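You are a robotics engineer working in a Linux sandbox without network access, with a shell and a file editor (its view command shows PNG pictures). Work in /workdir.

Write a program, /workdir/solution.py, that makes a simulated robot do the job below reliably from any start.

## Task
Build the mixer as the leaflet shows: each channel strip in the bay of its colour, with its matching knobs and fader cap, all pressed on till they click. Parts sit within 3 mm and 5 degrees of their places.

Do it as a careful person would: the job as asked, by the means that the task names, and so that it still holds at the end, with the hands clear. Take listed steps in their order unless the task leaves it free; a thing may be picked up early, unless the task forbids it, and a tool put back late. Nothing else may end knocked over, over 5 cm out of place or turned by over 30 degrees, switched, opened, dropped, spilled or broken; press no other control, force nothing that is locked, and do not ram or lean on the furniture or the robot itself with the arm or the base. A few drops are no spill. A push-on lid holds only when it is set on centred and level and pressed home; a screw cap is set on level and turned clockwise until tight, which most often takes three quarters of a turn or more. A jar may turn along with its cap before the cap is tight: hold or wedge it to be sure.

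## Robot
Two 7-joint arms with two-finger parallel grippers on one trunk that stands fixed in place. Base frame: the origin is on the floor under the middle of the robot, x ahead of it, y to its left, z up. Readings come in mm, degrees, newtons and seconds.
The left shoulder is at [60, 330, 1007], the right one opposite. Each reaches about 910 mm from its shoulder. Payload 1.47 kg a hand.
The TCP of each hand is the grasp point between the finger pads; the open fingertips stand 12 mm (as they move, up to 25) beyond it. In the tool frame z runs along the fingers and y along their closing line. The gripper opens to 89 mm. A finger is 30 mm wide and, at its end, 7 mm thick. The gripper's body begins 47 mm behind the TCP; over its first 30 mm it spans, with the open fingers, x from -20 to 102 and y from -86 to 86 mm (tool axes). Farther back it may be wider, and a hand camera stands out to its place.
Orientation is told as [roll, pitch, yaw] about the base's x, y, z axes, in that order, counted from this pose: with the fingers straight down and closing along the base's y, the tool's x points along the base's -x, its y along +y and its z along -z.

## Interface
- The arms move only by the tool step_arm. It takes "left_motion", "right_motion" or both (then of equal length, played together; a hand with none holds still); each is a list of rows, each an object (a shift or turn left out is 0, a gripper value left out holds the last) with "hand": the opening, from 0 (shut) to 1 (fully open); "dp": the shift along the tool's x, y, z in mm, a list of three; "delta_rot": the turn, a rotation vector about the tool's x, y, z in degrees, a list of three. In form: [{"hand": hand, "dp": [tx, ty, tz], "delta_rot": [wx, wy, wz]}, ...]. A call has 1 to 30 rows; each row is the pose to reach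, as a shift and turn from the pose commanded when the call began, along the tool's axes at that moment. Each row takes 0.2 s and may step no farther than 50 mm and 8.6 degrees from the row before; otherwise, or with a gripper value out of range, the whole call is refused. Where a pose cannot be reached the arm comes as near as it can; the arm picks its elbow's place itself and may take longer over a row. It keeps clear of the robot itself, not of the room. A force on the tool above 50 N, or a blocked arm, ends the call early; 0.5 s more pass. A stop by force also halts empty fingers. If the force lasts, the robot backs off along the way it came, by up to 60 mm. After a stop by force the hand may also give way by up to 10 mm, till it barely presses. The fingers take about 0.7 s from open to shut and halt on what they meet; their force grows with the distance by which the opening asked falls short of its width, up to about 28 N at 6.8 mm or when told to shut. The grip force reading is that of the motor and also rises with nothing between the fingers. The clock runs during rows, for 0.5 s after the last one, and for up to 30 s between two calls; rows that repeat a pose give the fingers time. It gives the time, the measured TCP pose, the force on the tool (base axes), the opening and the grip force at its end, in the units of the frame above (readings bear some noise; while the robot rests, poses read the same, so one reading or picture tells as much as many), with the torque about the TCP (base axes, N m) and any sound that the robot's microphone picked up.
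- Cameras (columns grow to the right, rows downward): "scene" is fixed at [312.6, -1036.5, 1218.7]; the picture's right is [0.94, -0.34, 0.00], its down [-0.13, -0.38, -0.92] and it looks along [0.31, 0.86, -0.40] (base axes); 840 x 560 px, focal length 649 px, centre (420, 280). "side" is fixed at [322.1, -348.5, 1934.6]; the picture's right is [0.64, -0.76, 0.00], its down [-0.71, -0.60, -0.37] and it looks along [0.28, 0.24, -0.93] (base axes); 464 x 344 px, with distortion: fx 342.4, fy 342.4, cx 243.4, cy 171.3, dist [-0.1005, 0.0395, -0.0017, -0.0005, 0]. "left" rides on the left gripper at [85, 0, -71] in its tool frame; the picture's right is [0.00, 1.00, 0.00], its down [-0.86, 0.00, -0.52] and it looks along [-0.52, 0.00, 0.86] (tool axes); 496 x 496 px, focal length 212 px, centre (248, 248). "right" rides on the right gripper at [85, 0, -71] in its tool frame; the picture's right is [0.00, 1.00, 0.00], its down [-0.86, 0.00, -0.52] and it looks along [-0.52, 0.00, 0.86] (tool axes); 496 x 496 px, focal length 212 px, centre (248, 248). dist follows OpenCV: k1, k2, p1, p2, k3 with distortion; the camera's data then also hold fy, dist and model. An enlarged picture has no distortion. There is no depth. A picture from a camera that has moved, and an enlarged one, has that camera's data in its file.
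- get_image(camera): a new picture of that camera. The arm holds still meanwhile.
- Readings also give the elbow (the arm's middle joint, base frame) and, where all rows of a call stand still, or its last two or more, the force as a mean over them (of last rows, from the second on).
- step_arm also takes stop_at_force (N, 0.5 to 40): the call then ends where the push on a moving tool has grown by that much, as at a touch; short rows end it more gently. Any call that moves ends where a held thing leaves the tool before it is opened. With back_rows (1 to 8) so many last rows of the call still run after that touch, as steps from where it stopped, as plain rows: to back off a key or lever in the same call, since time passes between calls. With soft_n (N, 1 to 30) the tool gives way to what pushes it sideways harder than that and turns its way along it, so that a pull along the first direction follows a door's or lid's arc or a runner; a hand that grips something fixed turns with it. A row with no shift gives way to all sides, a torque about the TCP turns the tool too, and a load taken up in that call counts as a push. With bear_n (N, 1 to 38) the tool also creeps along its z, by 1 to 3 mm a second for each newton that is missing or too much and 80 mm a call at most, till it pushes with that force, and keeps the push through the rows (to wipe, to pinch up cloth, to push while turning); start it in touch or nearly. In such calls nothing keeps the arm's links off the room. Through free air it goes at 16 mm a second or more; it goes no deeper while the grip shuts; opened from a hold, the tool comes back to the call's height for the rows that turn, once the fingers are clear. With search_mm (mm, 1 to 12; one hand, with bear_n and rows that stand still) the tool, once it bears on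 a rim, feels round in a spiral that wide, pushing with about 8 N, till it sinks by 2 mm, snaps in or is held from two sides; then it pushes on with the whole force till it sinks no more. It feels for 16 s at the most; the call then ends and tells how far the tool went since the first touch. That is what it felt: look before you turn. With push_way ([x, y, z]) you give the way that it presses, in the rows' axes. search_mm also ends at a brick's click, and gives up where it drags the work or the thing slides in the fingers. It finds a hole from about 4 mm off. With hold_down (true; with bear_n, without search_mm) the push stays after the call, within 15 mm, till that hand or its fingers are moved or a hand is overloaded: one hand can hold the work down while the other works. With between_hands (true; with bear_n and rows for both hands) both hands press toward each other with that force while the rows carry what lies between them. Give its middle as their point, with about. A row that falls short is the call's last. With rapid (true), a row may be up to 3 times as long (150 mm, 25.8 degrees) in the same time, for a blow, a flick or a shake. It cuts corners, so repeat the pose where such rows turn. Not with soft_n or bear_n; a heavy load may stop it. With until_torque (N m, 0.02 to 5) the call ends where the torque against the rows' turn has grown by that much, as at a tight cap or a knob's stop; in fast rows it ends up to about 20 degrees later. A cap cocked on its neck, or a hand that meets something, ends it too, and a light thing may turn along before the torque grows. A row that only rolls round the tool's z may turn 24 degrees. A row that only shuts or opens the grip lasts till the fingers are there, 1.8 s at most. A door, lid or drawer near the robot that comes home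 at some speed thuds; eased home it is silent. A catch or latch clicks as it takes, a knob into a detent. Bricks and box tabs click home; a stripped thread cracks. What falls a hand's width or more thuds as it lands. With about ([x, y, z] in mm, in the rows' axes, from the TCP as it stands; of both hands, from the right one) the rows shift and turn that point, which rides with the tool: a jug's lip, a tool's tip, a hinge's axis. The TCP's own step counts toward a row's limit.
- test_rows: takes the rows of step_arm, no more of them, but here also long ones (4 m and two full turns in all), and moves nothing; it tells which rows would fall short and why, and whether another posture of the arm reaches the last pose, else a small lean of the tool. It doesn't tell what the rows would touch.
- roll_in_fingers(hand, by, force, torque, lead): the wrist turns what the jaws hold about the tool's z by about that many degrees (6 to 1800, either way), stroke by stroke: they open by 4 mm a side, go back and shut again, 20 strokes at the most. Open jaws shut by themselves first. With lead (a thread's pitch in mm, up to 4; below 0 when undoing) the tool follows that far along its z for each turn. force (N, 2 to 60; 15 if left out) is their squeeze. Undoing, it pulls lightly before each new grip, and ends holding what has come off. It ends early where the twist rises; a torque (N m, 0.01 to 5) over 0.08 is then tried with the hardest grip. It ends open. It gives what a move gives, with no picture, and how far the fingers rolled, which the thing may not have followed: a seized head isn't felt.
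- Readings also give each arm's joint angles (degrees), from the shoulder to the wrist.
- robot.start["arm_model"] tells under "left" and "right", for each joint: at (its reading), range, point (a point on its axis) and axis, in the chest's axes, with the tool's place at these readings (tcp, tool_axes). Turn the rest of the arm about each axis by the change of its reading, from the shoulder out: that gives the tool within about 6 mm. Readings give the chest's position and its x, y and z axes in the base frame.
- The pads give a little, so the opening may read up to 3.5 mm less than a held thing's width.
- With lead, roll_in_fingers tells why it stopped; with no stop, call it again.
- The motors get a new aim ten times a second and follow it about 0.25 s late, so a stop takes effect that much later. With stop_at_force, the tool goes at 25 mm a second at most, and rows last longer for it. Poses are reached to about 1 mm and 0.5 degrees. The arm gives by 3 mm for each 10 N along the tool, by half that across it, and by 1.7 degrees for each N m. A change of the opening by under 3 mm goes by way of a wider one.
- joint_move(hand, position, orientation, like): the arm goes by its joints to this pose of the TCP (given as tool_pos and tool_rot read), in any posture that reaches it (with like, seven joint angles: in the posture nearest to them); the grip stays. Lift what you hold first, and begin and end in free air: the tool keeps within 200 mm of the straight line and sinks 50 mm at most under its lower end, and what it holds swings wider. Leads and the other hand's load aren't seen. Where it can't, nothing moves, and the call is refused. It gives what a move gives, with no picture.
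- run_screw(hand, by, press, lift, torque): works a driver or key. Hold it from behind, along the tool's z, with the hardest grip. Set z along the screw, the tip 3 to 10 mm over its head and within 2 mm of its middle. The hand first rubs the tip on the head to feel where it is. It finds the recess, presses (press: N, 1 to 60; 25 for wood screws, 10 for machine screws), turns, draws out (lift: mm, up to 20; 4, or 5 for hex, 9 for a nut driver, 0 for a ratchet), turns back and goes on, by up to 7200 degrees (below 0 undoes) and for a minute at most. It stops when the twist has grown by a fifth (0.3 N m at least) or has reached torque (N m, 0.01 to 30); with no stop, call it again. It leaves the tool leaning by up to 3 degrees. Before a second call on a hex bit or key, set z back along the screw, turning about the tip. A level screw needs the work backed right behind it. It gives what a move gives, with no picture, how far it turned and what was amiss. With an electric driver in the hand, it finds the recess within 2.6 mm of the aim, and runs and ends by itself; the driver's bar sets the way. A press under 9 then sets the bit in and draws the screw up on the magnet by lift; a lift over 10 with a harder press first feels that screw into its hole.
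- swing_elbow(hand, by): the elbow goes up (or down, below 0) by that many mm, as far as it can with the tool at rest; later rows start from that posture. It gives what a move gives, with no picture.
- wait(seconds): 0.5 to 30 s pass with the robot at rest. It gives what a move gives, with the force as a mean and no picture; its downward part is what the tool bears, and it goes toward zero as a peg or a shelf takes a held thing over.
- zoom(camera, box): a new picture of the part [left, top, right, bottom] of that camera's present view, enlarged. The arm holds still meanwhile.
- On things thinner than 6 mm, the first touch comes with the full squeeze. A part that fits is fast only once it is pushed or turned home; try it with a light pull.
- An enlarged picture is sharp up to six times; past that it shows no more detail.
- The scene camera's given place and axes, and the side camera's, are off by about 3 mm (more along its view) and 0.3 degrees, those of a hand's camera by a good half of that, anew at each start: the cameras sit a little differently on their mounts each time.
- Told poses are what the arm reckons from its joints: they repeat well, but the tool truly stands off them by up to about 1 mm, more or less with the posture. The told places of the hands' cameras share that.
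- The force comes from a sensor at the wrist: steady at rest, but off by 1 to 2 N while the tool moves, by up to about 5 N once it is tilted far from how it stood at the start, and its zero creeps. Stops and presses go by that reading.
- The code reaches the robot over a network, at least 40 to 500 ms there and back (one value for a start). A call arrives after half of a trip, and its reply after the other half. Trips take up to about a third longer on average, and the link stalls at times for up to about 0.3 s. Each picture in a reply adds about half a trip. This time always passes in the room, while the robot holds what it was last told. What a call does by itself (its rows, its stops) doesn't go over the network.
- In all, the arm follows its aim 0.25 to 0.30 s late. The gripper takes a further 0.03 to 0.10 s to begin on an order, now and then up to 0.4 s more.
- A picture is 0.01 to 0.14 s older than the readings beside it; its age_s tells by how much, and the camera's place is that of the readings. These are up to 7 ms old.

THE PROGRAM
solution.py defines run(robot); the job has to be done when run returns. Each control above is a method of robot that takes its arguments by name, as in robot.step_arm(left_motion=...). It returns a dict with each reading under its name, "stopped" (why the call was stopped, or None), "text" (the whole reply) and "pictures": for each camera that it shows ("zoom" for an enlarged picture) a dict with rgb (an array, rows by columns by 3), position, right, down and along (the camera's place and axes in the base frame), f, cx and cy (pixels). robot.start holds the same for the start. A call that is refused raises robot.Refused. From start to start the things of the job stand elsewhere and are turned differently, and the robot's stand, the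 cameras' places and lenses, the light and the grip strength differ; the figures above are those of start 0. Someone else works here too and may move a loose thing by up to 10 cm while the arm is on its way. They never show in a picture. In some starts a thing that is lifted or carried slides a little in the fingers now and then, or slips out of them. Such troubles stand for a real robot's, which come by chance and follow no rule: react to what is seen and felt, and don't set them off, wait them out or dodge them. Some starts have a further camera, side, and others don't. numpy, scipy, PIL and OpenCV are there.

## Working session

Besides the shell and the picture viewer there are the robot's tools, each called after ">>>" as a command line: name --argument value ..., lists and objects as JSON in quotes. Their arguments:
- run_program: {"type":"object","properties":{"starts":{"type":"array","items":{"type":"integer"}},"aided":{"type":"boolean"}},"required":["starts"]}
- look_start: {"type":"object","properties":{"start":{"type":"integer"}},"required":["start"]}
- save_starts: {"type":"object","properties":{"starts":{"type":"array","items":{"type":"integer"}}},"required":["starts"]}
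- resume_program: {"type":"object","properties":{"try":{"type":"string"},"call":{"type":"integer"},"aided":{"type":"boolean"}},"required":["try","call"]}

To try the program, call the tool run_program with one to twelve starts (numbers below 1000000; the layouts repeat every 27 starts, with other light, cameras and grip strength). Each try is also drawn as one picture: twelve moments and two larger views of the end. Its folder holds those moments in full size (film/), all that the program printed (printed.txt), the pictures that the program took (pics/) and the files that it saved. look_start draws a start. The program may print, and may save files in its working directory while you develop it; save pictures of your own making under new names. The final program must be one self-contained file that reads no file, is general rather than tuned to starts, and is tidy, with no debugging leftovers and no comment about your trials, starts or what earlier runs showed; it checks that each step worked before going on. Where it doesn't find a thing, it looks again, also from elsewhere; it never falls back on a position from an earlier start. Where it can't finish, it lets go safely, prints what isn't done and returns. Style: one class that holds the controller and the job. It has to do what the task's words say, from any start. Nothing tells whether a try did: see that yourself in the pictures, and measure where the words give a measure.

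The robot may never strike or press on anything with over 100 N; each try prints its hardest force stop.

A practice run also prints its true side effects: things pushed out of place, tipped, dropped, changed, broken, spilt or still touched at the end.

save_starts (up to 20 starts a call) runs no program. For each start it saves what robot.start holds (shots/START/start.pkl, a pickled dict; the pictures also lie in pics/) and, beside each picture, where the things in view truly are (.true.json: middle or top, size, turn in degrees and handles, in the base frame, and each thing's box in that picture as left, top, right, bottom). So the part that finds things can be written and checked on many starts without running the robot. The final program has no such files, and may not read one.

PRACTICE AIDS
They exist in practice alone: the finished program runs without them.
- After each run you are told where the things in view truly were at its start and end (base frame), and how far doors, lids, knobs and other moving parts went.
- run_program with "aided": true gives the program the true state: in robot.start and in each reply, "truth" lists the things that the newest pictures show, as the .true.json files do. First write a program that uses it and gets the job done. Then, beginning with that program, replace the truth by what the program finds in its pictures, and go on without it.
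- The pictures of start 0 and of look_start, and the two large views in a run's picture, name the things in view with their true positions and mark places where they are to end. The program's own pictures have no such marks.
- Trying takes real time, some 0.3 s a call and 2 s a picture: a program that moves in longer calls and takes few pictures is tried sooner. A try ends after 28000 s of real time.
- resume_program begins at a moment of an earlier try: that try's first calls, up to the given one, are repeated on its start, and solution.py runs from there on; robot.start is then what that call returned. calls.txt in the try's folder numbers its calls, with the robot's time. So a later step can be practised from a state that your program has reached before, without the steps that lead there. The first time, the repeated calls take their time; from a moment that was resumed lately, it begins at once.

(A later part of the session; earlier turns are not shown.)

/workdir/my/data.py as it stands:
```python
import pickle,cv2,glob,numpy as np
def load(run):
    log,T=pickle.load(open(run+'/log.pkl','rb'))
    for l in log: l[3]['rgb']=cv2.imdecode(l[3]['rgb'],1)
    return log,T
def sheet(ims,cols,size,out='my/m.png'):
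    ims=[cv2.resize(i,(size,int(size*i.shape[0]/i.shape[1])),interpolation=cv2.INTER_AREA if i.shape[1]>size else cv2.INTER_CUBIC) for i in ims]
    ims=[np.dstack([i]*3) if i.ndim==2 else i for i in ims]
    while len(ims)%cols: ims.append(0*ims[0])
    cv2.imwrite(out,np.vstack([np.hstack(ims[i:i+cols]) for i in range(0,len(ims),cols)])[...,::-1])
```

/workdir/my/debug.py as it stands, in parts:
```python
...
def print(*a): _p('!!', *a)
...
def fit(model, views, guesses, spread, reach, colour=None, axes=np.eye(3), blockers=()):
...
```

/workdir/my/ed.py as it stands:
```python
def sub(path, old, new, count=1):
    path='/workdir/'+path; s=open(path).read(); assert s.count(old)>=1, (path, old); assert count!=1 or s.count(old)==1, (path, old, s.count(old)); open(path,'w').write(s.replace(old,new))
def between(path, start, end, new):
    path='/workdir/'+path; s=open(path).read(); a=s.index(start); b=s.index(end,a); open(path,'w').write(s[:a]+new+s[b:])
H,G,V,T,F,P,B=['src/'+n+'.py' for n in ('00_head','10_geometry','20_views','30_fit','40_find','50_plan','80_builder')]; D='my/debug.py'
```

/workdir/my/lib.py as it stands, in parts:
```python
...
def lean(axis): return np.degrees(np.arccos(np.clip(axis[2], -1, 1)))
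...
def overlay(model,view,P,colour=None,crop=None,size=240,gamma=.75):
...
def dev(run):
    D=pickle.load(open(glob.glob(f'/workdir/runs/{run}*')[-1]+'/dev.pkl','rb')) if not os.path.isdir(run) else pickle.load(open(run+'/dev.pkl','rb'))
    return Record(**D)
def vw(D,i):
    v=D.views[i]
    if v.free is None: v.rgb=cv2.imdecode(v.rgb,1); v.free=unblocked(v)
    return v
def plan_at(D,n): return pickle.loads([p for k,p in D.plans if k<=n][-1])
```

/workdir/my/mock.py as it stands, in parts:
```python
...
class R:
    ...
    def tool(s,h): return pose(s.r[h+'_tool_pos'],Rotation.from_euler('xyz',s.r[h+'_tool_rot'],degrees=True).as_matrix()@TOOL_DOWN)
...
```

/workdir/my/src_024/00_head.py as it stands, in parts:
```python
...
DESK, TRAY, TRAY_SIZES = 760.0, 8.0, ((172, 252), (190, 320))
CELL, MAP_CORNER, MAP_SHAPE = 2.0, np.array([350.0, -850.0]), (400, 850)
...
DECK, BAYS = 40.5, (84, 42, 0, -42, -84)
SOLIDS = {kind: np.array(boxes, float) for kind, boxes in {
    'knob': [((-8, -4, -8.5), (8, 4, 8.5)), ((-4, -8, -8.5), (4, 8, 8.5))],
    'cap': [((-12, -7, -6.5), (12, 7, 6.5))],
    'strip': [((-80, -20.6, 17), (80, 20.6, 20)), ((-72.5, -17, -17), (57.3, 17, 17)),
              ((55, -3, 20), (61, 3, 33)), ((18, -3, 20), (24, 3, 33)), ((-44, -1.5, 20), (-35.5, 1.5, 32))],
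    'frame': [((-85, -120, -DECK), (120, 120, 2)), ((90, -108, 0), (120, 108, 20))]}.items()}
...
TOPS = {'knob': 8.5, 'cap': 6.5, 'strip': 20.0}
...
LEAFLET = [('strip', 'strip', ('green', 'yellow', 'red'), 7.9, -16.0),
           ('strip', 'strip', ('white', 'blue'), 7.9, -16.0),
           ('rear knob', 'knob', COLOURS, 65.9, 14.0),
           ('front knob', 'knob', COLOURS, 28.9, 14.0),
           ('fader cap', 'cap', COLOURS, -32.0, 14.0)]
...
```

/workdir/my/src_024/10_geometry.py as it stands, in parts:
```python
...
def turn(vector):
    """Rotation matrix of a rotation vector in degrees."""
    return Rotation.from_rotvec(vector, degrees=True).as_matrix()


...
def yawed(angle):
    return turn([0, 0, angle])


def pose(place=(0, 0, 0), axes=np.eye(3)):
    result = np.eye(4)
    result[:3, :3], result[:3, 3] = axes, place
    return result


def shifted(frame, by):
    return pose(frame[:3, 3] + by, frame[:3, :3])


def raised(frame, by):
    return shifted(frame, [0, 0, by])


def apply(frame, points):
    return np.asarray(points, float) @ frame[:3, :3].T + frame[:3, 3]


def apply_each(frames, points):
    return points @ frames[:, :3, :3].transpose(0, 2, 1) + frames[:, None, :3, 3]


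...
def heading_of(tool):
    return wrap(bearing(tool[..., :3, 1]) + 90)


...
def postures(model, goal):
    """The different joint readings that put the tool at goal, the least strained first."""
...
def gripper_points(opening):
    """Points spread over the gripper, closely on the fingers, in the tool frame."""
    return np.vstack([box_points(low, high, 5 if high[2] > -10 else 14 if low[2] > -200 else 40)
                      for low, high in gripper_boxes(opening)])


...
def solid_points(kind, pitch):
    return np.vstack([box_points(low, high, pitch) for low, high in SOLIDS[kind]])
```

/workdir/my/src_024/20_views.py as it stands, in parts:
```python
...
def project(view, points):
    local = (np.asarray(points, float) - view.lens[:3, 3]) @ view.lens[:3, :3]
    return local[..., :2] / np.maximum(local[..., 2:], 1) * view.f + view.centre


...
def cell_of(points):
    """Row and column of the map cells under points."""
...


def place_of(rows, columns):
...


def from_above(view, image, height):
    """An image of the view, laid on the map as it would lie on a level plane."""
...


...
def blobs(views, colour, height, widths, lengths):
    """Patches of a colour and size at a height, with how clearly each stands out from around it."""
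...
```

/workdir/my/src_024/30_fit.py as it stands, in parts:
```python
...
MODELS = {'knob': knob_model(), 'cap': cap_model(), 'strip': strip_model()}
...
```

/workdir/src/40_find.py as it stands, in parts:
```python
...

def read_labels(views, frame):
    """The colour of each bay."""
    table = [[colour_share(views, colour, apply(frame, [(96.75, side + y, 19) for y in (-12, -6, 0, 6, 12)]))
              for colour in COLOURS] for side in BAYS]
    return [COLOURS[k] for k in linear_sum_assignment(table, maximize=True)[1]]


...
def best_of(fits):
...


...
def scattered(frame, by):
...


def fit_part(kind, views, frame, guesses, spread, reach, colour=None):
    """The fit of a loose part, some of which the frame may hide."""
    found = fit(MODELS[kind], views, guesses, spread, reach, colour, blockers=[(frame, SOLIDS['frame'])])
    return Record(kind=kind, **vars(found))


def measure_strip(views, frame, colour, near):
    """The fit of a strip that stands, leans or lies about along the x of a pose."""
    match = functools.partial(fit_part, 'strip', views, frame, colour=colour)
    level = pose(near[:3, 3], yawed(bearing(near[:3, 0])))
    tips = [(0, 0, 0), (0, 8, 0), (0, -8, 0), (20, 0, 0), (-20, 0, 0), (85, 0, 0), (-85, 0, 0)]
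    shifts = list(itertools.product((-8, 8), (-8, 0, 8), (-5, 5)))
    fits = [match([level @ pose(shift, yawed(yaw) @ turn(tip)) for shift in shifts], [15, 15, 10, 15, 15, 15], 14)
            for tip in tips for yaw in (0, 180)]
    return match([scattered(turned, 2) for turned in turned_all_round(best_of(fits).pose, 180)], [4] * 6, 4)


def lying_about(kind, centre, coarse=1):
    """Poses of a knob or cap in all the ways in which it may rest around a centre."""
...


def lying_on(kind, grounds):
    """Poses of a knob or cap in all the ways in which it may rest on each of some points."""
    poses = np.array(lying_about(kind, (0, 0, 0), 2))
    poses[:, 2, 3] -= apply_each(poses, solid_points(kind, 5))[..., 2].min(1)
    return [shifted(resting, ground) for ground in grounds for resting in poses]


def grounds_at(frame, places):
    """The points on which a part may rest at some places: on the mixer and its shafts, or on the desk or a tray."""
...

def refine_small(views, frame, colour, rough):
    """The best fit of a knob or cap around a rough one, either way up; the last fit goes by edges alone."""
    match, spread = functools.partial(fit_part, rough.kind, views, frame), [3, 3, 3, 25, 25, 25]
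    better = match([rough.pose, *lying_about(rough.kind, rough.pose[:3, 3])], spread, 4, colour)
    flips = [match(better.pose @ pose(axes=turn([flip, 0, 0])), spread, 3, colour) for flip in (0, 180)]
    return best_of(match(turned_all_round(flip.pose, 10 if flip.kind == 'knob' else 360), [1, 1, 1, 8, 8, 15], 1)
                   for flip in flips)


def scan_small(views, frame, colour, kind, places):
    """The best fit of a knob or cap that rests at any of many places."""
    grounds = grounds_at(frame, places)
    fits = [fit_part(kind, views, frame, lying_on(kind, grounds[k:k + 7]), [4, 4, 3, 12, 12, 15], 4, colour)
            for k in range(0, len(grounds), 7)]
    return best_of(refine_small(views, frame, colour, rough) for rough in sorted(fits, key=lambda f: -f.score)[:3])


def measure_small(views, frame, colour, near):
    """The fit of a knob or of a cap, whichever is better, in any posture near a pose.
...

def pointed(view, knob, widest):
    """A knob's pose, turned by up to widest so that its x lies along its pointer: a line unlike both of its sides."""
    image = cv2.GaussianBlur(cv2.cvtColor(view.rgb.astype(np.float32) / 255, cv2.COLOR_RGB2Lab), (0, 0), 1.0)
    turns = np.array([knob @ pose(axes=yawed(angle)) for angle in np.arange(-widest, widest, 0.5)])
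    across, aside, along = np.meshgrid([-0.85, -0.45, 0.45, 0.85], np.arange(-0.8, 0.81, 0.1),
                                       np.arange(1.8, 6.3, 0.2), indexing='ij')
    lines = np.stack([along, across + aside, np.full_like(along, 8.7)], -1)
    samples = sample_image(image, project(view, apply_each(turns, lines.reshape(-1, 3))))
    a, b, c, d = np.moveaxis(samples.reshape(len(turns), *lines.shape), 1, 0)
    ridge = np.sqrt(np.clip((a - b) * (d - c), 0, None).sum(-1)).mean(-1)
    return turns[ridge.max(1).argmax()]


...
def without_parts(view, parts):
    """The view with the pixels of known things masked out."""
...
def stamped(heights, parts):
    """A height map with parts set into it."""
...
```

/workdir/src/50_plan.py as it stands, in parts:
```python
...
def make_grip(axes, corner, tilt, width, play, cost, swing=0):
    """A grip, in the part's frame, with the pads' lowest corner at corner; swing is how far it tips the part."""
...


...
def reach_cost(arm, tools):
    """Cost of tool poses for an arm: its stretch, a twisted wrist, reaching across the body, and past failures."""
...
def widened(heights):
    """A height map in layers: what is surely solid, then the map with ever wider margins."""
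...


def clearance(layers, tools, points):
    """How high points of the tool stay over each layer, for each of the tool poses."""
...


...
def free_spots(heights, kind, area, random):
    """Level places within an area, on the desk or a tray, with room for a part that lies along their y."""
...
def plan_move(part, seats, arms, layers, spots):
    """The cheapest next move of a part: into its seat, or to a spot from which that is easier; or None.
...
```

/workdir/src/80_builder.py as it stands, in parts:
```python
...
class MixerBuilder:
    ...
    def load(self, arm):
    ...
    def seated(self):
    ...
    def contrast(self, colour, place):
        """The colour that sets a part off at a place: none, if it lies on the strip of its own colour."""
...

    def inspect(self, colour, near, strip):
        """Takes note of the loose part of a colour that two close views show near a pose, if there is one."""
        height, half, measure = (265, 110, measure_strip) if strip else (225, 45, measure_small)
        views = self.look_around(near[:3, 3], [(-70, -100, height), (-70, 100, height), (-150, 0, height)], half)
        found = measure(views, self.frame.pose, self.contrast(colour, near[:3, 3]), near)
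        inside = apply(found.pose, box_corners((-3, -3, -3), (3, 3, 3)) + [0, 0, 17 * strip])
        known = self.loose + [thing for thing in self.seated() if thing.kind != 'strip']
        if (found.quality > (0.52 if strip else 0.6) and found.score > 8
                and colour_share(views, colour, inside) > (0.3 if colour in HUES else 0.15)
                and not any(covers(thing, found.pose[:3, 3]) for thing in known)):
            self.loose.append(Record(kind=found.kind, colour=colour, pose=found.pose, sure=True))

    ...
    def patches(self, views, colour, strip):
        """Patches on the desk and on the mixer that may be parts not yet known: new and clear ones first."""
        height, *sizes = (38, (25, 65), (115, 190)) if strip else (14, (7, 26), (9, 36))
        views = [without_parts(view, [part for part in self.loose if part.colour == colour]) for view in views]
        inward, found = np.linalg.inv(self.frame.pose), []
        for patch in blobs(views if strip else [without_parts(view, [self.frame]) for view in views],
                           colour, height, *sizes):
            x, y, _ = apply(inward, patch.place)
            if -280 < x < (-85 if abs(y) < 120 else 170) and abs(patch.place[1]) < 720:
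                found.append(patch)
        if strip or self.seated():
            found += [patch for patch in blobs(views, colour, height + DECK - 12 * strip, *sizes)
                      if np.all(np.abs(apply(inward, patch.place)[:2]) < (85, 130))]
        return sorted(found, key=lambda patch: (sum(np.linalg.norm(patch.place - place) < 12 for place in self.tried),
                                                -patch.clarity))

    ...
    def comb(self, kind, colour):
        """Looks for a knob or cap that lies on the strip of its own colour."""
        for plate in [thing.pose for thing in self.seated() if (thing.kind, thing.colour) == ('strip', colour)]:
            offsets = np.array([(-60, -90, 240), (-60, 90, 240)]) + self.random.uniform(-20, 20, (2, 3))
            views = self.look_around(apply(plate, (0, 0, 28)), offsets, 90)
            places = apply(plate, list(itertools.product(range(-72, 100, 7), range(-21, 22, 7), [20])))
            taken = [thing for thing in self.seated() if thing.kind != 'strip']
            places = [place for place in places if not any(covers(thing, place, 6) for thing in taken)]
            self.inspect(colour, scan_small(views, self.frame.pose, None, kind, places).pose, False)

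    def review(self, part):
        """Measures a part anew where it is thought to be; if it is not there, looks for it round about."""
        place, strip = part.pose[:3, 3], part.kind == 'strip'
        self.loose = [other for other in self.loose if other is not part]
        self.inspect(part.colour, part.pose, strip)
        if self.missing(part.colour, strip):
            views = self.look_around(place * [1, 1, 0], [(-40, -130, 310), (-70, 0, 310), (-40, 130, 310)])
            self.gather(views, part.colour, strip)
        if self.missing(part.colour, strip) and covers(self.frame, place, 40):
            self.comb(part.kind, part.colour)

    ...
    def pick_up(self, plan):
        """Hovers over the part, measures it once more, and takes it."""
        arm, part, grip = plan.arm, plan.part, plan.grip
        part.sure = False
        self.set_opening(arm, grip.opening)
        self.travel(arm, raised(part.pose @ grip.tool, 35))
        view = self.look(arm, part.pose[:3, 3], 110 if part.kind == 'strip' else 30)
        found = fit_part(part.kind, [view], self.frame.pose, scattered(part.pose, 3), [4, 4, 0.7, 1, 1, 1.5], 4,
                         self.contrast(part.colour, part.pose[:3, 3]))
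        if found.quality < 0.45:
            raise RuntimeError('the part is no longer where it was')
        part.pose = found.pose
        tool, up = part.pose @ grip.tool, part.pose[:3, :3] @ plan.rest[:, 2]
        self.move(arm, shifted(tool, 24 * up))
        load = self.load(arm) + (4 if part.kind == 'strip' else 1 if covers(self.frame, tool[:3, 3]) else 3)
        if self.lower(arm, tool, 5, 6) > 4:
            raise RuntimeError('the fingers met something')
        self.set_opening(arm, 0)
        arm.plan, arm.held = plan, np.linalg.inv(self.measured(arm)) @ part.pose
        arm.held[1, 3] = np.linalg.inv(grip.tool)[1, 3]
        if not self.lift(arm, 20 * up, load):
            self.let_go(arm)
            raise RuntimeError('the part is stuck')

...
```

```bash
cd /workdir/my; cat > t49.py <<'E'
from lib import *
D=dev('024_start443')
f=[f for f in D.fits if f[1]=='scan_plate' and abs(f[0]-615)<5][0]; vs=[vw(D,i) for i in f[2]]
frame,seats,loose,seat,plan=plan_at(D,615)
ims=[]
for name,V in (('comb',vs),('close',[vw(D,v.id) for v in D.views if v.n<=600][-2:])):
  out=[]
  for z in (14,18,22,26):
    for y in (-42,-38,-34):
        g=fit_part('knob',V,frame.pose,[pose(apply(frame.pose,(29,y,z)),yawed(a)@turn((0,t,0))) for a in range(0,360,30) for t in (0,15,30,45)],[4,4,3,12,12,15],4)
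        out.append(refine_small(V,frame.pose,None,g))
  g=best_of(out); print(name,apply(np.linalg.inv(frame.pose),g.pose[:3,3]),lean(g.pose[:3,2]),g.quality,g.score,sorted(round(o.score,1) for o in out))
  for v in V: ims.append(overlay(MODELS[g.kind],v,g.pose,None,crop=22,size=300))
cv2.imwrite('/workdir/my/o.png',np.hstack(ims)[...,::-1])
D=dev('024_start447'); frame,seats,loose,seat,plan=plan_at(D,682); print(frame.pose[:3,3],[(p.colour,p.kind,p.pose[:3,3].round().tolist()) for p in loose])
E
python t49.py; grep -E "white" ../runs/024_start447/log.txt | awk -F'[][]' '$2>420 && $2<500' | sed 's/  */ /g' | cut -c1-150; grep -E "green" ../runs/024_start449/log.txt | grep -E "inspect|PLAN" | head -14 | sed 's/  */ /g' | cut -c1-150
```

```text
comb [ 24.7  -39.41  21.39] 32.265530528693354 0.7339710285289448 20.62242789937411 [np.float64(-7.8), np.float64(-4.6), np.float64(-4.4), np.float64(-3.3), np.float64(-3.1), np.float64(-1.5), np.float64(-1.4), np.float64(-0.8), np.float64(2.5), np.float64(2.6), np.float64(20.6), np.float64(20.6)]
close [ 26.34 -40.72  17.25] 33.15083800995652 0.5889988623128779 11.591942753282073 [np.float64(-4.9), np.float64(-3.5), np.float64(-1.8), np.float64(-0.8), np.float64(-0.1), np.float64(1.0), np.float64(1.0), np.float64(1.2), np.float64(1.7), np.float64(7.3), np.float64(10.0), np.float64(11.6)]
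[729.01 -50.21  40.13] [('red', 'cap', [831.0, -459.0, 6.0]), ('yellow', 'cap', [568.0, -580.0, 6.0]), ('green', 'cap', [744.0, -464.0, 7.0]), ('blue', 'cap', [701.0, -384.0, 14.0]), ('white', 'cap', [535.0, -401.0, 11.0]), ('white', 'knob', [781.0, -183.0, 7.0]), ('blue', 'knob', [775.0, -220.0, 7.0])]
[429] !! STRESS drop over white knob [ 791.1 -164.9 86.5] in frame [ 60.1 -114.6 46.2]
[429] !! white rear knob: the part is not in the fingers as it should be
[437] inspect white [ 791. -165. 53.] q 0.55 None
[452] inspect white [ 780.3 -184.7 14. ] q 0.87 knob [ 781. -183. 7.] [ 89.9 -20.4 9.4]
[452] PLAN white rear knob t 766.3 right [ 538.1 -174.3 8.5] h-64 t60 open 28 sw 0 -> SEAT h30 t60 cost 3.6
[58] inspect green [566.5 -22.6 24. ] q 0.78 strip [566. -20.7 17. ] [ 0.3 0.2 83.9]
[114] inspect green [ 681.7 -471.1 14. ] q 0.89 cap [ 681.8 -469.9 14.8] [ 0.3 0.2 98.6]
[120] inspect green [ 670.6 -561.3 14. ] q 0.80 knob [ 670.6 -563.7 7.3] [-88. 68.6 178.3]
[126] inspect green [876.4 -49.1 14. ] q 0.21 None
[132] inspect green [ 856.6 -109.2 14. ] q 0.00 None
[138] inspect green [ 873.5 -104.1 14. ] q 0.00 None
[211] inspect green [877.8 -36.1 14. ] q 0.18 None
[217] inspect green [859.5 31.9 14. ] q 0.00 None
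[223] inspect green [880.3 -16.4 14. ] q 0.95 None
[249] inspect green [ 869.9 -418.5 14. ] q 0.32 None
[255] inspect green [ 860.8 -135.9 14. ] q 0.00 None
[261] inspect green [ 900.8 -229.2 14. ] q 0.20 None
[267] inspect green [ 901. -277. 14.] q 0.31 None
[273] inspect green [ 880.4 -205.6 14. ] q 0.36 None
```

View /workdir/my/o.png

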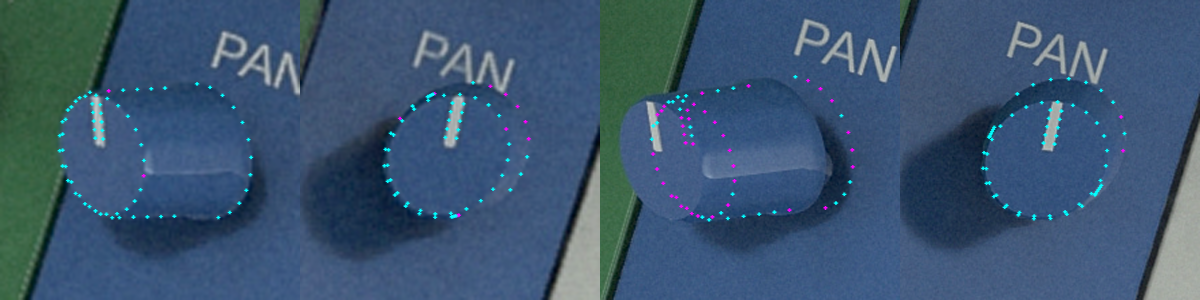

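```bash
cd /workdir/my; python - <<'E'
import json,glob
for s in (17,):
    f=glob.glob(f'/workdir/shots/{s}/**/*scene*.true.json',recursive=True)[0]; T=json.load(open(f)); T=T if isinstance(T,list) else T.get('things',T)
    for t in T:
        if 'green' in t['name']: print(t['name'],t['centre'],t.get('size'))
E
grep -E "green" ../runs/024_start449/log.txt | grep -E "inspect.*(knob|cap)|PLAN" | sed 's/  */ /g' | cut -c1-150; cat > t50.py <<'E'
from lib import *
D=dev('024_start449'); ims=[]
for v in D.views[:7]:
    v=vw(D,v.id); uv=project(v,(916,-496,8))
    if np.all((uv>0)&(uv<496)):
        o=np.clip(uv.astype(int)-60,0,376); ims.append(cv2.resize(v.rgb[o[1]:o[1]+120,o[0]:o[0]+120],(240,240),interpolation=cv2.INTER_CUBIC))
ims=ims[:4]
r0,c0=cell_of((916,-496)); h=D.clutter[r0-40:r0+40,c0-40:c0+40][::-1,::-1]
ims.append(cv2.resize(cv2.applyColorMap(np.clip(h*3.4,0,255).astype(np.uint8),cv2.COLORMAP_TURBO)[...,::-1],(240,240),interpolation=cv2.INTER_NEAREST))
cv2.imwrite('/workdir/my/o.png',np.hstack(ims)[...,::-1])
E
python t50.py
```

```text
[114] inspect green [ 681.7 -471.1 14. ] q 0.89 cap [ 681.8 -469.9 14.8] [ 0.3 0.2 98.6]
[120] inspect green [ 670.6 -561.3 14. ] q 0.80 knob [ 670.6 -563.7 7.3] [-88. 68.6 178.3]
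[273] PLAN green strip t 411.7 right [566. -20.7 17. ] h84 t30 open 53 sw 0 -> SEAT h0 t30 cost 0.0
[543] PLAN green rear knob t 876.0 right [ 670.6 -563.7 7.3] h-94 t46 open 28 sw 0 -> [ 606.8 -470.5 8. ] cost 17.3
[568] inspect green [ 606.8 -470.5 16.9] q 0.82 knob [ 607.2 -467.9 15.6] [-88.8 63.9 -8.7]
[595] PLAN green rear knob t 957.8 right [ 607.2 -467.9 15.6] h-100 t54 open 28 sw 70 -> [ 585.9 -436.3 8. ] cost 6.3
[617] inspect green [ 585.9 -436.3 16.5] q 0.91 knob [ 585.4 -440.3 16.7] [-0.2 0.1 57.9]
[638] PLAN green rear knob t 1022.1 right [ 585.4 -440.3 16.7] h58 t30 open 28 sw 0 -> SEAT h0 t30 cost 0.9
[1039] PLAN green front knob t 1654.8 None
[1228] PLAN green front knob t 1944.1 None
[1361] PLAN green fader cap t 2177.6 right [ 681.8 -469.9 14.8] h-81 t30 open 26 sw 0 -> SEAT h-0 t30 cost 0.8
```

View /workdir/my/o.png

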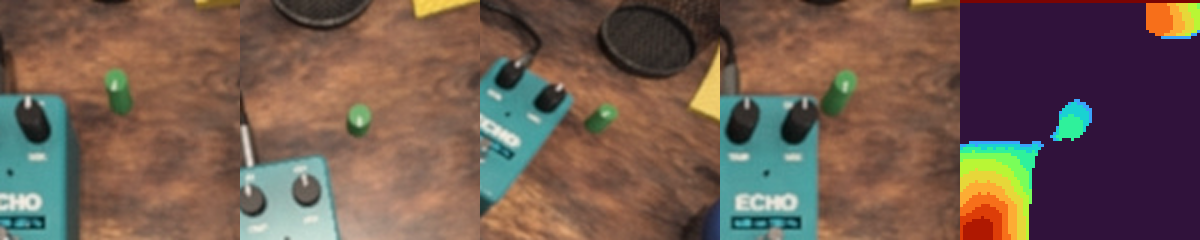

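```bash
cd /workdir/my; find ../shots/17 -type f | head -20; python - <<'E'
import json,glob,numpy as np
for s in range(27):
    seen={}
    for f in glob.glob(f'/workdir/shots/{s}/**/*.true.json',recursive=True)+glob.glob(f'/workdir/pics/**/*_{s}_*.true.json',recursive=True):
        T=json.load(open(f)); T=T if isinstance(T,list) else T.get('things',T)
        for t in T: seen[tuple(np.round(t['centre']))]=t['name']
    P=[(np.hypot(p[0]-60,abs(p[1])-330),p,n) for p,n in seen.items() if 'strip' not in n]
    P.sort(reverse=True)
    print(s,len(seen),[(int(d),int(p[0]),int(p[1]),n.split()[0][:3]+n.split()[-1][:1]) for d,p,n in P[:3]],'minx',min(p[0] for p in seen),'y',min(p[1] for p in seen),max(p[1] for p in seen))
E
```

```text
../shots/17/start.pkl
../shots/17/pics/000_scene.png
../shots/17/pics/000_left.json
../shots/17/pics/000_left.png
../shots/17/pics/000_side.true.json
../shots/17/pics/000_scene.json
../shots/17/pics/000_scene.true.json
../shots/17/pics/000_right.true.json
../shots/17/pics/000_right.png
../shots/17/pics/000_left.true.json
../shots/17/pics/000_side.json
../shots/17/pics/000_right.json
../shots/17/pics/000_side.png
0 16 [(711, 759, -465, 'mixk'), (674, 665, -629, 'fadc'), (624, 684, -323, 'mixk')] minx 503.0 y -629.0 479.0
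1 16 [(764, 799, -527, 'mixk'), (704, 702, -619, 'mixk'), (701, 758, -263, 'mixk')] minx 572.0 y -640.0 367.0
2 16 [(826, 865, -518, 'mixk'), (728, 768, -501, 'mixk'), (713, 726, -587, 'mixk')] minx 514.0 y -590.0 371.0
3 16 [(713, 762, -202, 'mixk'), (692, 752, -323, 'mixk'), (687, 743, -406, 'mixk')] minx 518.0 y -531.0 462.0
4 16 [(687, 734, -465, 'mixk'), (676, 735, -378, 'fadc'), (668, 703, -148, 'mixk')] minx 519.0 y -493.0 564.0
5 16 [(827, 875, -475, 'fadc'), (782, 829, -473, 'fadc'), (691, 723, -528, 'mixk')] minx 505.0 y -564.0 453.0
6 16 [(701, 752, -444, 'mixk'), (695, 722, -542, 'mixk'), (683, 740, -262, 'mixk')] minx 534.0 y -579.0 427.0
7 16 [(733, 793, -294, 'fadc'), (708, 760, -223, 'mixk'), (673, 722, -206, 'mixk')] minx 579.0 y -539.0 461.0
8 16 [(762, 806, -486, 'mixk'), (730, 768, -511, 'fadc'), (672, 679, -594, 'mixk')] minx 575.0 y -594.0 511.0
9 16 [(710, 755, -476, 'fadc'), (622, 675, -234, 'mixk'), (596, 655, -365, 'fadc')] minx 515.0 y -534.0 386.0
10 16 [(795, 840, -484, 'mixk'), (711, 754, -485, 'fadc'), (685, 699, -579, 'fadc')] minx 532.0 y -579.0 499.0
11 16 [(769, 818, -200, 'mixk'), (736, 771, -522, 'fadc'), (699, 756, -396, 'fadc')] minx 574.0 y -610.0 488.0
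12 16 [(721, 759, -508, 'fadc'), (709, 725, -577, 'mixk'), (655, 713, -272, 'mixk')] minx 519.0 y -634.0 384.0
13 16 [(766, 797, -541, 'mixk'), (648, 706, -384, 'mixk'), (635, 650, -566, 'mixk')] minx 525.0 y -640.0 418.0
14 16 [(690, 703, -583, 'mixk'), (689, 741, -224, 'mixk'), (689, 749, -324, 'fadc')] minx 521.0 y -583.0 476.0
15 16 [(782, 832, -458, 'fadc'), (702, 762, -322, 'mixk'), (698, 746, -464, 'fadc')] minx 534.0 y -579.0 477.0
16 16 [(694, 726, -528, 'mixk'), (691, 744, -434, 'mixk'), (642, 616, -652, 'mixk')] minx 522.0 y -652.0 488.0
17 16 [(871, 916, -496, 'mixk'), (686, 742, -405, 'fadc'), (685, 693, -594, 'fadc')] minx 527.0 y -594.0 390.0
18 16 [(747, 754, -607, 'fadc'), (744, 804, -325, 'mixk'), (695, 753, -266, 'mixk')] minx 576.0 y -607.0 516.0
19 16 [(854, 899, -494, 'mixk'), (812, 856, -493, 'mixk'), (737, 769, -533, 'mixk')] minx 565.0 y -557.0 462.0
20 16 [(801, 847, -483, 'mixk'), (674, 688, -577, 'mixk'), (670, 720, -211, 'fadc')] minx 498.0 y -577.0 506.0
21 16 [(865, 922, -409, 'mixk'), (771, 809, -147, 'mixk'), (720, 759, -155, 'mixk')] minx 579.0 y -479.0 566.0
22 16 [(656, 713, -399, 'mixk'), (640, 678, -499, 'mixk'), (637, 648, -575, 'fadc')] minx 508.0 y -575.0 461.0
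23 16 [(756, 797, -501, 'mixk'), (735, 786, -446, 'fadc'), (732, 791, -287, 'mixk')] minx 564.0 y -603.0 485.0
24 16 [(634, 680, -464, 'mixk'), (623, 674, -223, 'fadc'), (608, 596, -42, 'mixk')] minx 522.0 y -540.0 425.0
25 16 [(690, 750, -325, 'mixk'), (660, 682, -553, 'mixk'), (645, 697, -227, 'fadc')] minx 549.0 y -553.0 511.0
26 16 [(712, 772, -323, 'mixk'), (679, 711, -523, 'mixk'), (678, 731, -227, 'mixk')] minx 537.0 y -592.0 432.0
```

```bash
cd /workdir/my; cat > e43.py <<'E'
from ed import *
between(F,'def fit_part(','def measure_strip(','''def fit_part(kind, views, known, guesses, spread, reach, colour=None):
    """The fit of a loose part among known things, the frame first, which hide what is behind and within them."""
    blockers = [(thing.pose, SOLIDS[thing.kind] + (thing.kind != 'frame') * np.array([[-2.2], [2.2]]))
                for thing in known]
    return Record(kind=kind, **vars(fit(MODELS[kind], views, guesses, spread, reach, colour, blockers=blockers)))


''')
s=open('/workdir/'+F).read()
a=s.index('def measure_strip('); b=s.index('def pointed(')
body=s[a:b].replace('views, frame,','views, known,').replace('views, frame)','views, known)')
open('/workdir/'+F,'w').write(s[:a]+body+s[b:])
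between(F,'def lying_on(','def refine_small(','''def lying_at(kind, frame, places):
    """Poses of a knob or cap in all the ways in which it may rest at places: on the mixer, the desk or a tray."""
    poses = np.array(lying_about(kind, (0, 0, 0), 2))
    poses[:, 2, 3] -= apply_each(poses, solid_points(kind, 5))[..., 2].min(1)
    result = []
    for place in places:
        x, y, _ = apply(np.linalg.inv(frame), place)
        levels = [frame[2, 3] + 4 + 15 * (x > 90)] if -85 < x < 120 and abs(y) < 120 else [0, TRAY]
        result += [shifted(resting, (*place[:2], level)) for level in levels for resting in poses]
    return result


def perched_at(kind, frame, places):
    """For each shaft or lever at the places: the poses of a knob or cap that sits on its top, level or cocked."""
    tops = [frame @ pose((x, side, 15)) for *_, x, _ in LEAFLET[2:] for side in BAYS]
    return [[top @ pose(axes=turn(yawed(way) @ [0, tip, 0])) @ pose((0, 0, TOPS[kind] - depth))
             for way, tip, depth in itertools.product(range(0, 360, 30), (8, 20, 32), (0, 4))]
            for top in tops if np.linalg.norm((places - top[:3, 3])[:, :2], axis=1).min() < 8]


''')
sub(F,'''    grounds = grounds_at(frame, places)
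    fits = [fit_part(kind, views, known, lying_on(kind, grounds[k:k + 7]), [4, 4, 3, 12, 12, 15], 4, colour)
            for k in range(0, len(grounds), 7)]
''','''    batches = [lying_at(kind, known[0].pose, places[k:k + 5]) for k in range(0, len(places), 5)]
    fits = [fit_part(kind, views, known, guesses, [4, 4, 3, 12, 12, 15], 4, colour)
            for guesses in batches + perched_at(kind, known[0].pose, places)]
''')
sub(B,'''    def inspect(self, colour, near, strip):''','''    def known(self, place, reach, but=None):
        """The frame, and the knobs and caps that are known within reach of a place, but for one."""
        return [self.frame] + [thing for thing in self.loose + self.seated() if thing.kind != 'strip'
                               and thing is not but and np.linalg.norm(thing.pose[:3, 3] - place) < reach]

    def inspect(self, colour, near, strip):''')
sub(B,'''measure(views, self.frame.pose, self.contrast''','''measure(views, self.known(near[:3, 3], 50), self.contrast''')
sub(B,'''        found = fit_part(part.kind, [view], self.frame.pose, scattered(part.pose, 3), [4, 4, 0.7, 1, 1, 1.5], 4,
                         self.contrast(part.colour, part.pose[:3, 3]))''','''        found = fit_part(part.kind, [view], self.known(part.pose[:3, 3], 30, part), scattered(part.pose, 3),
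                         [4, 4, 0.7, 1, 1, 1.5], 4, self.contrast(part.colour, part.pose[:3, 3]))''')
between(B,'''            taken = [thing for thing in self.seated() if thing.kind != 'strip']
            places =''','    def review(','''            self.inspect(colour, scan_small(views, self.known(plate[:3, 3], 70), None, kind, places).pose, False)

''')
sub(B,'''            if -280 < x < (-85 if abs(y) < 120 else 170) and abs(patch.place[1]) < 720:''',
'''            if -280 < x < (-85 if abs(y) < 120 else 150 if abs(y) < 290 else 240) and abs(patch.place[1]) < 720:''')
E
python e43.py; cat > t47.py <<'E'
from lib import *
for r,n,c,kind in [('024_start443',615,'blue','knob'),('024_start433',814,'yellow','knob'),('024_start447',None,'blue','cap')]:
    D=dev(r)
    for f in D.fits:
        if f[1]=='scan_plate' and (n is None or abs(f[0]-n)<5): break
    n=f[0]; vs=[vw(D,i) for i in f[2]]
    frame,seats,loose,seat,plan=plan_at(D,n)
    S=[Record(kind=s.kind,colour=s.colour,pose=frame.pose@s.offset) for s in seats if s.done]
    plate=[t.pose for t in S if t.kind=='strip' and t.colour==c][0]
    places = apply(plate, list(itertools.product(range(-72, 100, 7), range(-21, 22, 7), [20])))
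    known=lambda p,reach:[frame]+[t for t in S if t.kind!='strip' and np.linalg.norm(t.pose[:3,3]-p)<reach]
    t=time.time(); g=scan_small(vs,known(plate[:3,3],70),None,kind,places)
    print(r,n,g.kind,apply(np.linalg.inv(frame.pose),g.pose[:3,3]),Rotation.from_matrix(g.pose[:3,:3]).as_euler('xyz',degrees=True).round(),'q %.2f s %.1f'%(g.quality,g.score),'%.1fs'%(time.time()-t))
    if n==615:
        vs=[vw(D,v.id) for v in D.views if v.n<=600][-2:]; p=np.array([822,-93.9,53]); t=time.time(); g=measure_small(vs,known(p,50),None,pose(p))
        print(r,n,g.kind,apply(np.linalg.inv(frame.pose),g.pose[:3,3]),Rotation.from_matrix(g.pose[:3,:3]).as_euler('xyz',degrees=True).round(),'q %.2f s %.1f'%(g.quality,g.score),'%.1fs'%(time.time()-t))
E
cat > t51.py <<'E'
from lib import *
D=dev('024_start449'); frame,seats,loose,seat,plan=plan_at(D,543)
print(frame.pose[:3,3], D.arms[1].points[0], D.area)
S=[Record(kind=s.kind,colour=s.colour,pose=frame.pose@s.offset) for s in seats if s.done]
H=D.clutter.astype(np.float32); r0,c0=cell_of((916,-496)); H[r0-6:r0+8,c0-8:c0+6]=0
for a in D.arms: a.failed=[]
hs=stamped(H,[frame,*S,*loose]); L=widened(hs); rng=np.random.default_rng(0)
for yaw in (0,7,40,180):
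  for dx in (-2,0,3):
    part=Record(kind='knob',colour='green',pose=pose((916+dx,-496,8.5),yawed(yaw)))
    p=plan_move(part,np.array([frame.pose@seat.offset]),D.arms,L,free_spots(hs,'knob',D.area,rng))
    if not p: print(yaw,dx,None); continue
    T=part.pose@p.grip.tool
    print(yaw,dx,p.arm.hand,'h%.0f t%.0f'%(heading_of(T),np.degrees(np.arcsin(T[2,0]))),p.into_seat,'%.1f'%p.cost,clearance(L,T[None],gripper_points(p.grip.opening))[0],reach_cost(p.arm,T[None]),[len(postures(p.arm,raised(T,z))) for z in (0,35,90)])
vs=[vw(D,i) for i in range(12)]
for b in blobs([without_parts(v,[frame]) for v in vs],'green',14,(7,26),(9,36)): print(b.place,b.clarity)
E
python t47.py > /tmp/a.txt & python t51.py; wait; cat /tmp/a.txt
```

```text
[732.01 -97.7   40.71] [  59.9 -330.   247. ] (array([ 525.53, -592.04]), array([732.11, 390.71]))
0 -2 right h0 t52 True 19.8 [  2.46 -16.54 -24.09 -24.09] [1.32] [1, 1, 1]
0 0 right h0 t52 True 19.9 [  2.46 -16.54 -22.54 -24.09] [1.42] [1, 1, 1]
0 3 right h-15 t52 True 20.6 [  3.91 -22.22 -22.22 -29.6 ] [1.49] [1, 1, 1]
7 -2 right h7 t52 True 19.8 [  6.91 -11.85 -21.09 -21.09] [1.48] [1, 1, 1]
7 0 right h-8 t52 True 19.8 [  2.46 -16.54 -21.01 -24.09] [1.34] [1, 1, 1]
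7 3 right h-8 t52 True 19.8 [  2.46 -15.93 -17.93 -24.09] [1.48] [1, 1, 1]
40 -2 right h10 t60 True 20.4 [  2.52 -19.17 -24.17 -25.48] [1.25] [2, 2, 1]
40 0 right h10 t60 True 20.5 [  2.52 -19.17 -24.17 -25.48] [1.34] [2, 2, 1]
40 3 right h10 t60 True 20.7 [  2.52 -19.17 -21.67 -25.48] [1.48] [2, 1, 1]
180 -2 right h-0 t52 False 26.1 [  2.46 -16.54 -24.09 -24.09] [1.32] [1, 1, 1]
180 0 right h-0 t52 False 26.3 [  2.46 -16.54 -22.54 -24.09] [1.42] [1, 1, 1]
180 3 right h-15 t52 False 27.1 [  3.91 -22.22 -22.22 -29.6 ] [1.49] [1, 1, 1]
[ 670.57 -561.43   14.  ] 14
[ 681.82 -471.16   14.  ] 17
[ 910.77 -491.98   14.  ] 14
[ 995.35 -134.47   14.  ] 2
[1004.17 -221.13   14.  ] 1
[1022.8 -225.    14. ] 1
[1076.91  141.71   14.  ] 1
[1126.86 -286.59   14.  ] 1
[912.34 436.13  14.  ] 13
[1040.21 -112.13   14.  ] 2
024_start443 615 knob [ 24.7  -39.4   21.37] [-24. -22.  14.] q 0.74 s 20.7 8.5s
024_start443 615 knob [ 24.55 -39.54  21.44] [-25. -22.  16.] q 0.82 s 25.6 10.6s
024_start433 814 knob [48.   18.6  13.11] [-180.    0. -155.] q 0.72 s 15.1 7.2s
024_start447 995 cap [ 98.88 -41.91  26.6 ] [25. -0. 90.] q 0.55 s 2.6 15.0s
```

```bash
cd /workdir/my; cat > t52.py <<'E'
from lib import *
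D=dev('024_start449')
np.set_printoptions(linewidth=250)
r0,c0=cell_of((916,-496))
print('y  ',(-496+CELL*np.arange(36,-10,-2)).astype(int))
for r in range(r0+4,r0-50,-4): print(int(350+2*r),D.clutter[r,c0+36:c0-10:-2])
ims=[]
for z in (0,20,36,44,56):
  row=[]
  for i in (0,1,2,5):
    v=vw(D,i); im=from_above(v,v.rgb,z)[r0-45:r0+15,c0-15:c0+45][::-1,::-1]
    im=cv2.resize(im,(240,240),interpolation=cv2.INTER_CUBIC)
    for k in range(0,240,40): im[k,:]=im[k,:]//2+100; im[:,k]=im[:,k]//2+100
    cv2.putText(im,f'z{z}',(3,14),0,.5,(255,255,0),1); row.append(im)
  ims.append(np.vstack(row))
cv2.imwrite('/workdir/my/o.png',np.hstack(ims)[...,::-1])
E
python t52.py
```

```text
y   [-424 -428 -432 -436 -440 -444 -448 -452 -456 -460 -464 -468 -472 -476 -480 -484 -488 -492 -496 -500 -504 -508 -512]
924 [ 0  0  0  0  0  0  0  0  0  0  0  0  0  0  0  0 22 22 22 16  0  0  0]
916 [ 0  0  0  0  0  0  0  0  0  0  0  0  0  0  0 22 28 28 28 22 16  0  0]
908 [ 0  0  0  0  0  0  0  0  0  0  0  0  0  0  0 28 28 28 28 22  0  0  0]
900 [16 16 16 16 16 16 16 16 16  0  0 16  0  0  0  0  0  0  0  0  0  0  0]
892 [34 34 34 34 34 34 34 28 28 28 28 28  0  0  0  0  0  0  0  0  0  0  0]
884 [40 40 40 40 40 40 40 34 34 28 28  0  0  0  0  0  0  0  0  0  0  0  0]
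876 [46 46 46 46 46 46 46 40 34 34 28  0  0  0  0  0  0  0  0  0  0  0  0]
868 [52 52 52 52 52 52 46 46 40 34 34  0  0  0  0  0  0  0  0  0  0  0  0]
860 [58 58 58 58 58 58 52 52 46 40 34  0  0  0  0  0  0  0  0  0  0  0  0]
852 [64 64 64 64 64 64 58 52 46 40  0  0  0  0  0  0  0  0  0  0  0  0  0]
844 [70 70 70 70 64 64 58 52 46 46  0  0  0  0  0  0  0  0  0  0  0  0  0]
836 [70 70 70 70 64 64 58 52 46 46  0  0  0  0  0  0  0  0  0  0  0  0  0]
828 [70 70 70 70 70 64 58 52 46 46  0  0  0  0  0  0  0  0  0  0  0  0  0]
820 [70 70 70 70 70 70 70 52 46 46  0  0  0  0  0  0  0  0  0  0  0  0  0]
```

View /workdir/my/o.png

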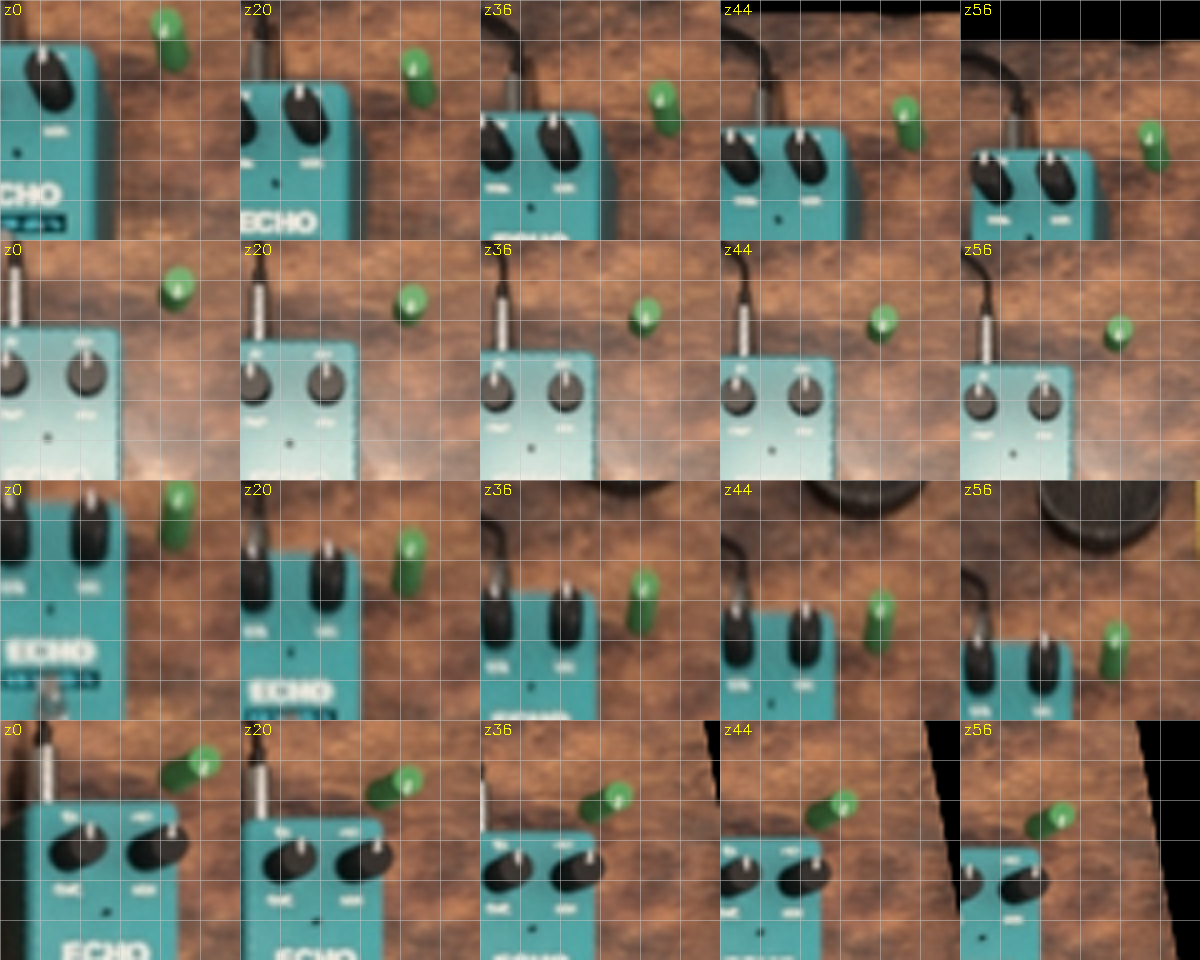

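```bash
cd /workdir/my; cat > t53.py <<'E'
from lib import *
D=dev('024_start449'); arm=D.arms[1]; arm.failed=[]
H=D.clutter.astype(np.float32); r0,c0=cell_of((916,-496)); H[r0-6:r0+8,c0-8:c0+6]=0
x,y=np.moveaxis(place_of(*np.indices(MAP_SHAPE)),-1,0)
T=H.copy(); box=(x>760)&(x<905)&(y>-475)&(y<-385); T[box]=0
T[(x>772)&(x<=890)&(y>=-464.5)&(y<-395)]=36
for cy in (-448.5,-412): T[np.hypot(x-871,y-cy)<8.5]=52
T[np.hypot(x-797,y+430)<8]=52
L=widened(H); LT=widened(T)
rows=[]
for h in range(-30,46,5):
  for tilt in (38,45,52,60):
    for lift in (0,3,6):
      for play in (12,6):
        back=np.interp(tilt,[0,15,30,45,60],[16,9,3.5,0,-3.5]); ax=yawed(h)
        g=make_grip(ax,np.array([916,-496,8.5])+ax@[-back,0,-8.5+3.5+lift],tilt,16,play,0)
        r=reach_cost(arm,g.tool[None])[0]
        if r<40:
            P=gripper_points(g.opening); rows.append((h,tilt,lift,play,r,clearance(L,g.tool[None],P)[0],clearance(LT,g.tool[None],P)[0],g))
for h,tilt,lift,play,r,a,b,g in rows:
    if b[1]>0 and (r<30) : print(h,tilt,lift,play,'reach %.1f'%r,a.round(),b.round())
print('chosen-like'); 
for h,tilt,lift,play,r,a,b,g in rows:
    if (h,tilt) in((0,52),(10,60),(-10,52),(5,52)) and play==12 and lift in (0,3): print(h,tilt,lift,play,'reach %.1f'%r,a.round(),b.round())
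E
python t53.py
```

```text
chosen-like
-10 52 0 12 reach 1.3 [  2. -17. -21. -24.] [  4. -11. -21. -24.]
-10 52 3 12 reach 1.3 [  5. -14. -18. -21.] [  7.  -8. -18. -21.]
0 52 0 12 reach 1.4 [  2. -17. -23. -24.] [  4.  -9. -21. -24.]
0 52 3 12 reach 1.4 [  5. -14. -20. -21.] [  7.  -6. -18. -21.]
5 52 0 12 reach 31.5 [  4. -15. -24. -24.] [  4. -15. -24. -24.]
5 52 3 12 reach 31.5 [  7. -12. -21. -21.] [  7. -12. -21. -21.]
10 60 0 12 reach 1.3 [  3. -19. -24. -25.] [  4. -19. -24. -24.]
10 60 3 12 reach 1.3 [  6. -16. -21. -22.] [  7. -16. -21. -21.]
```

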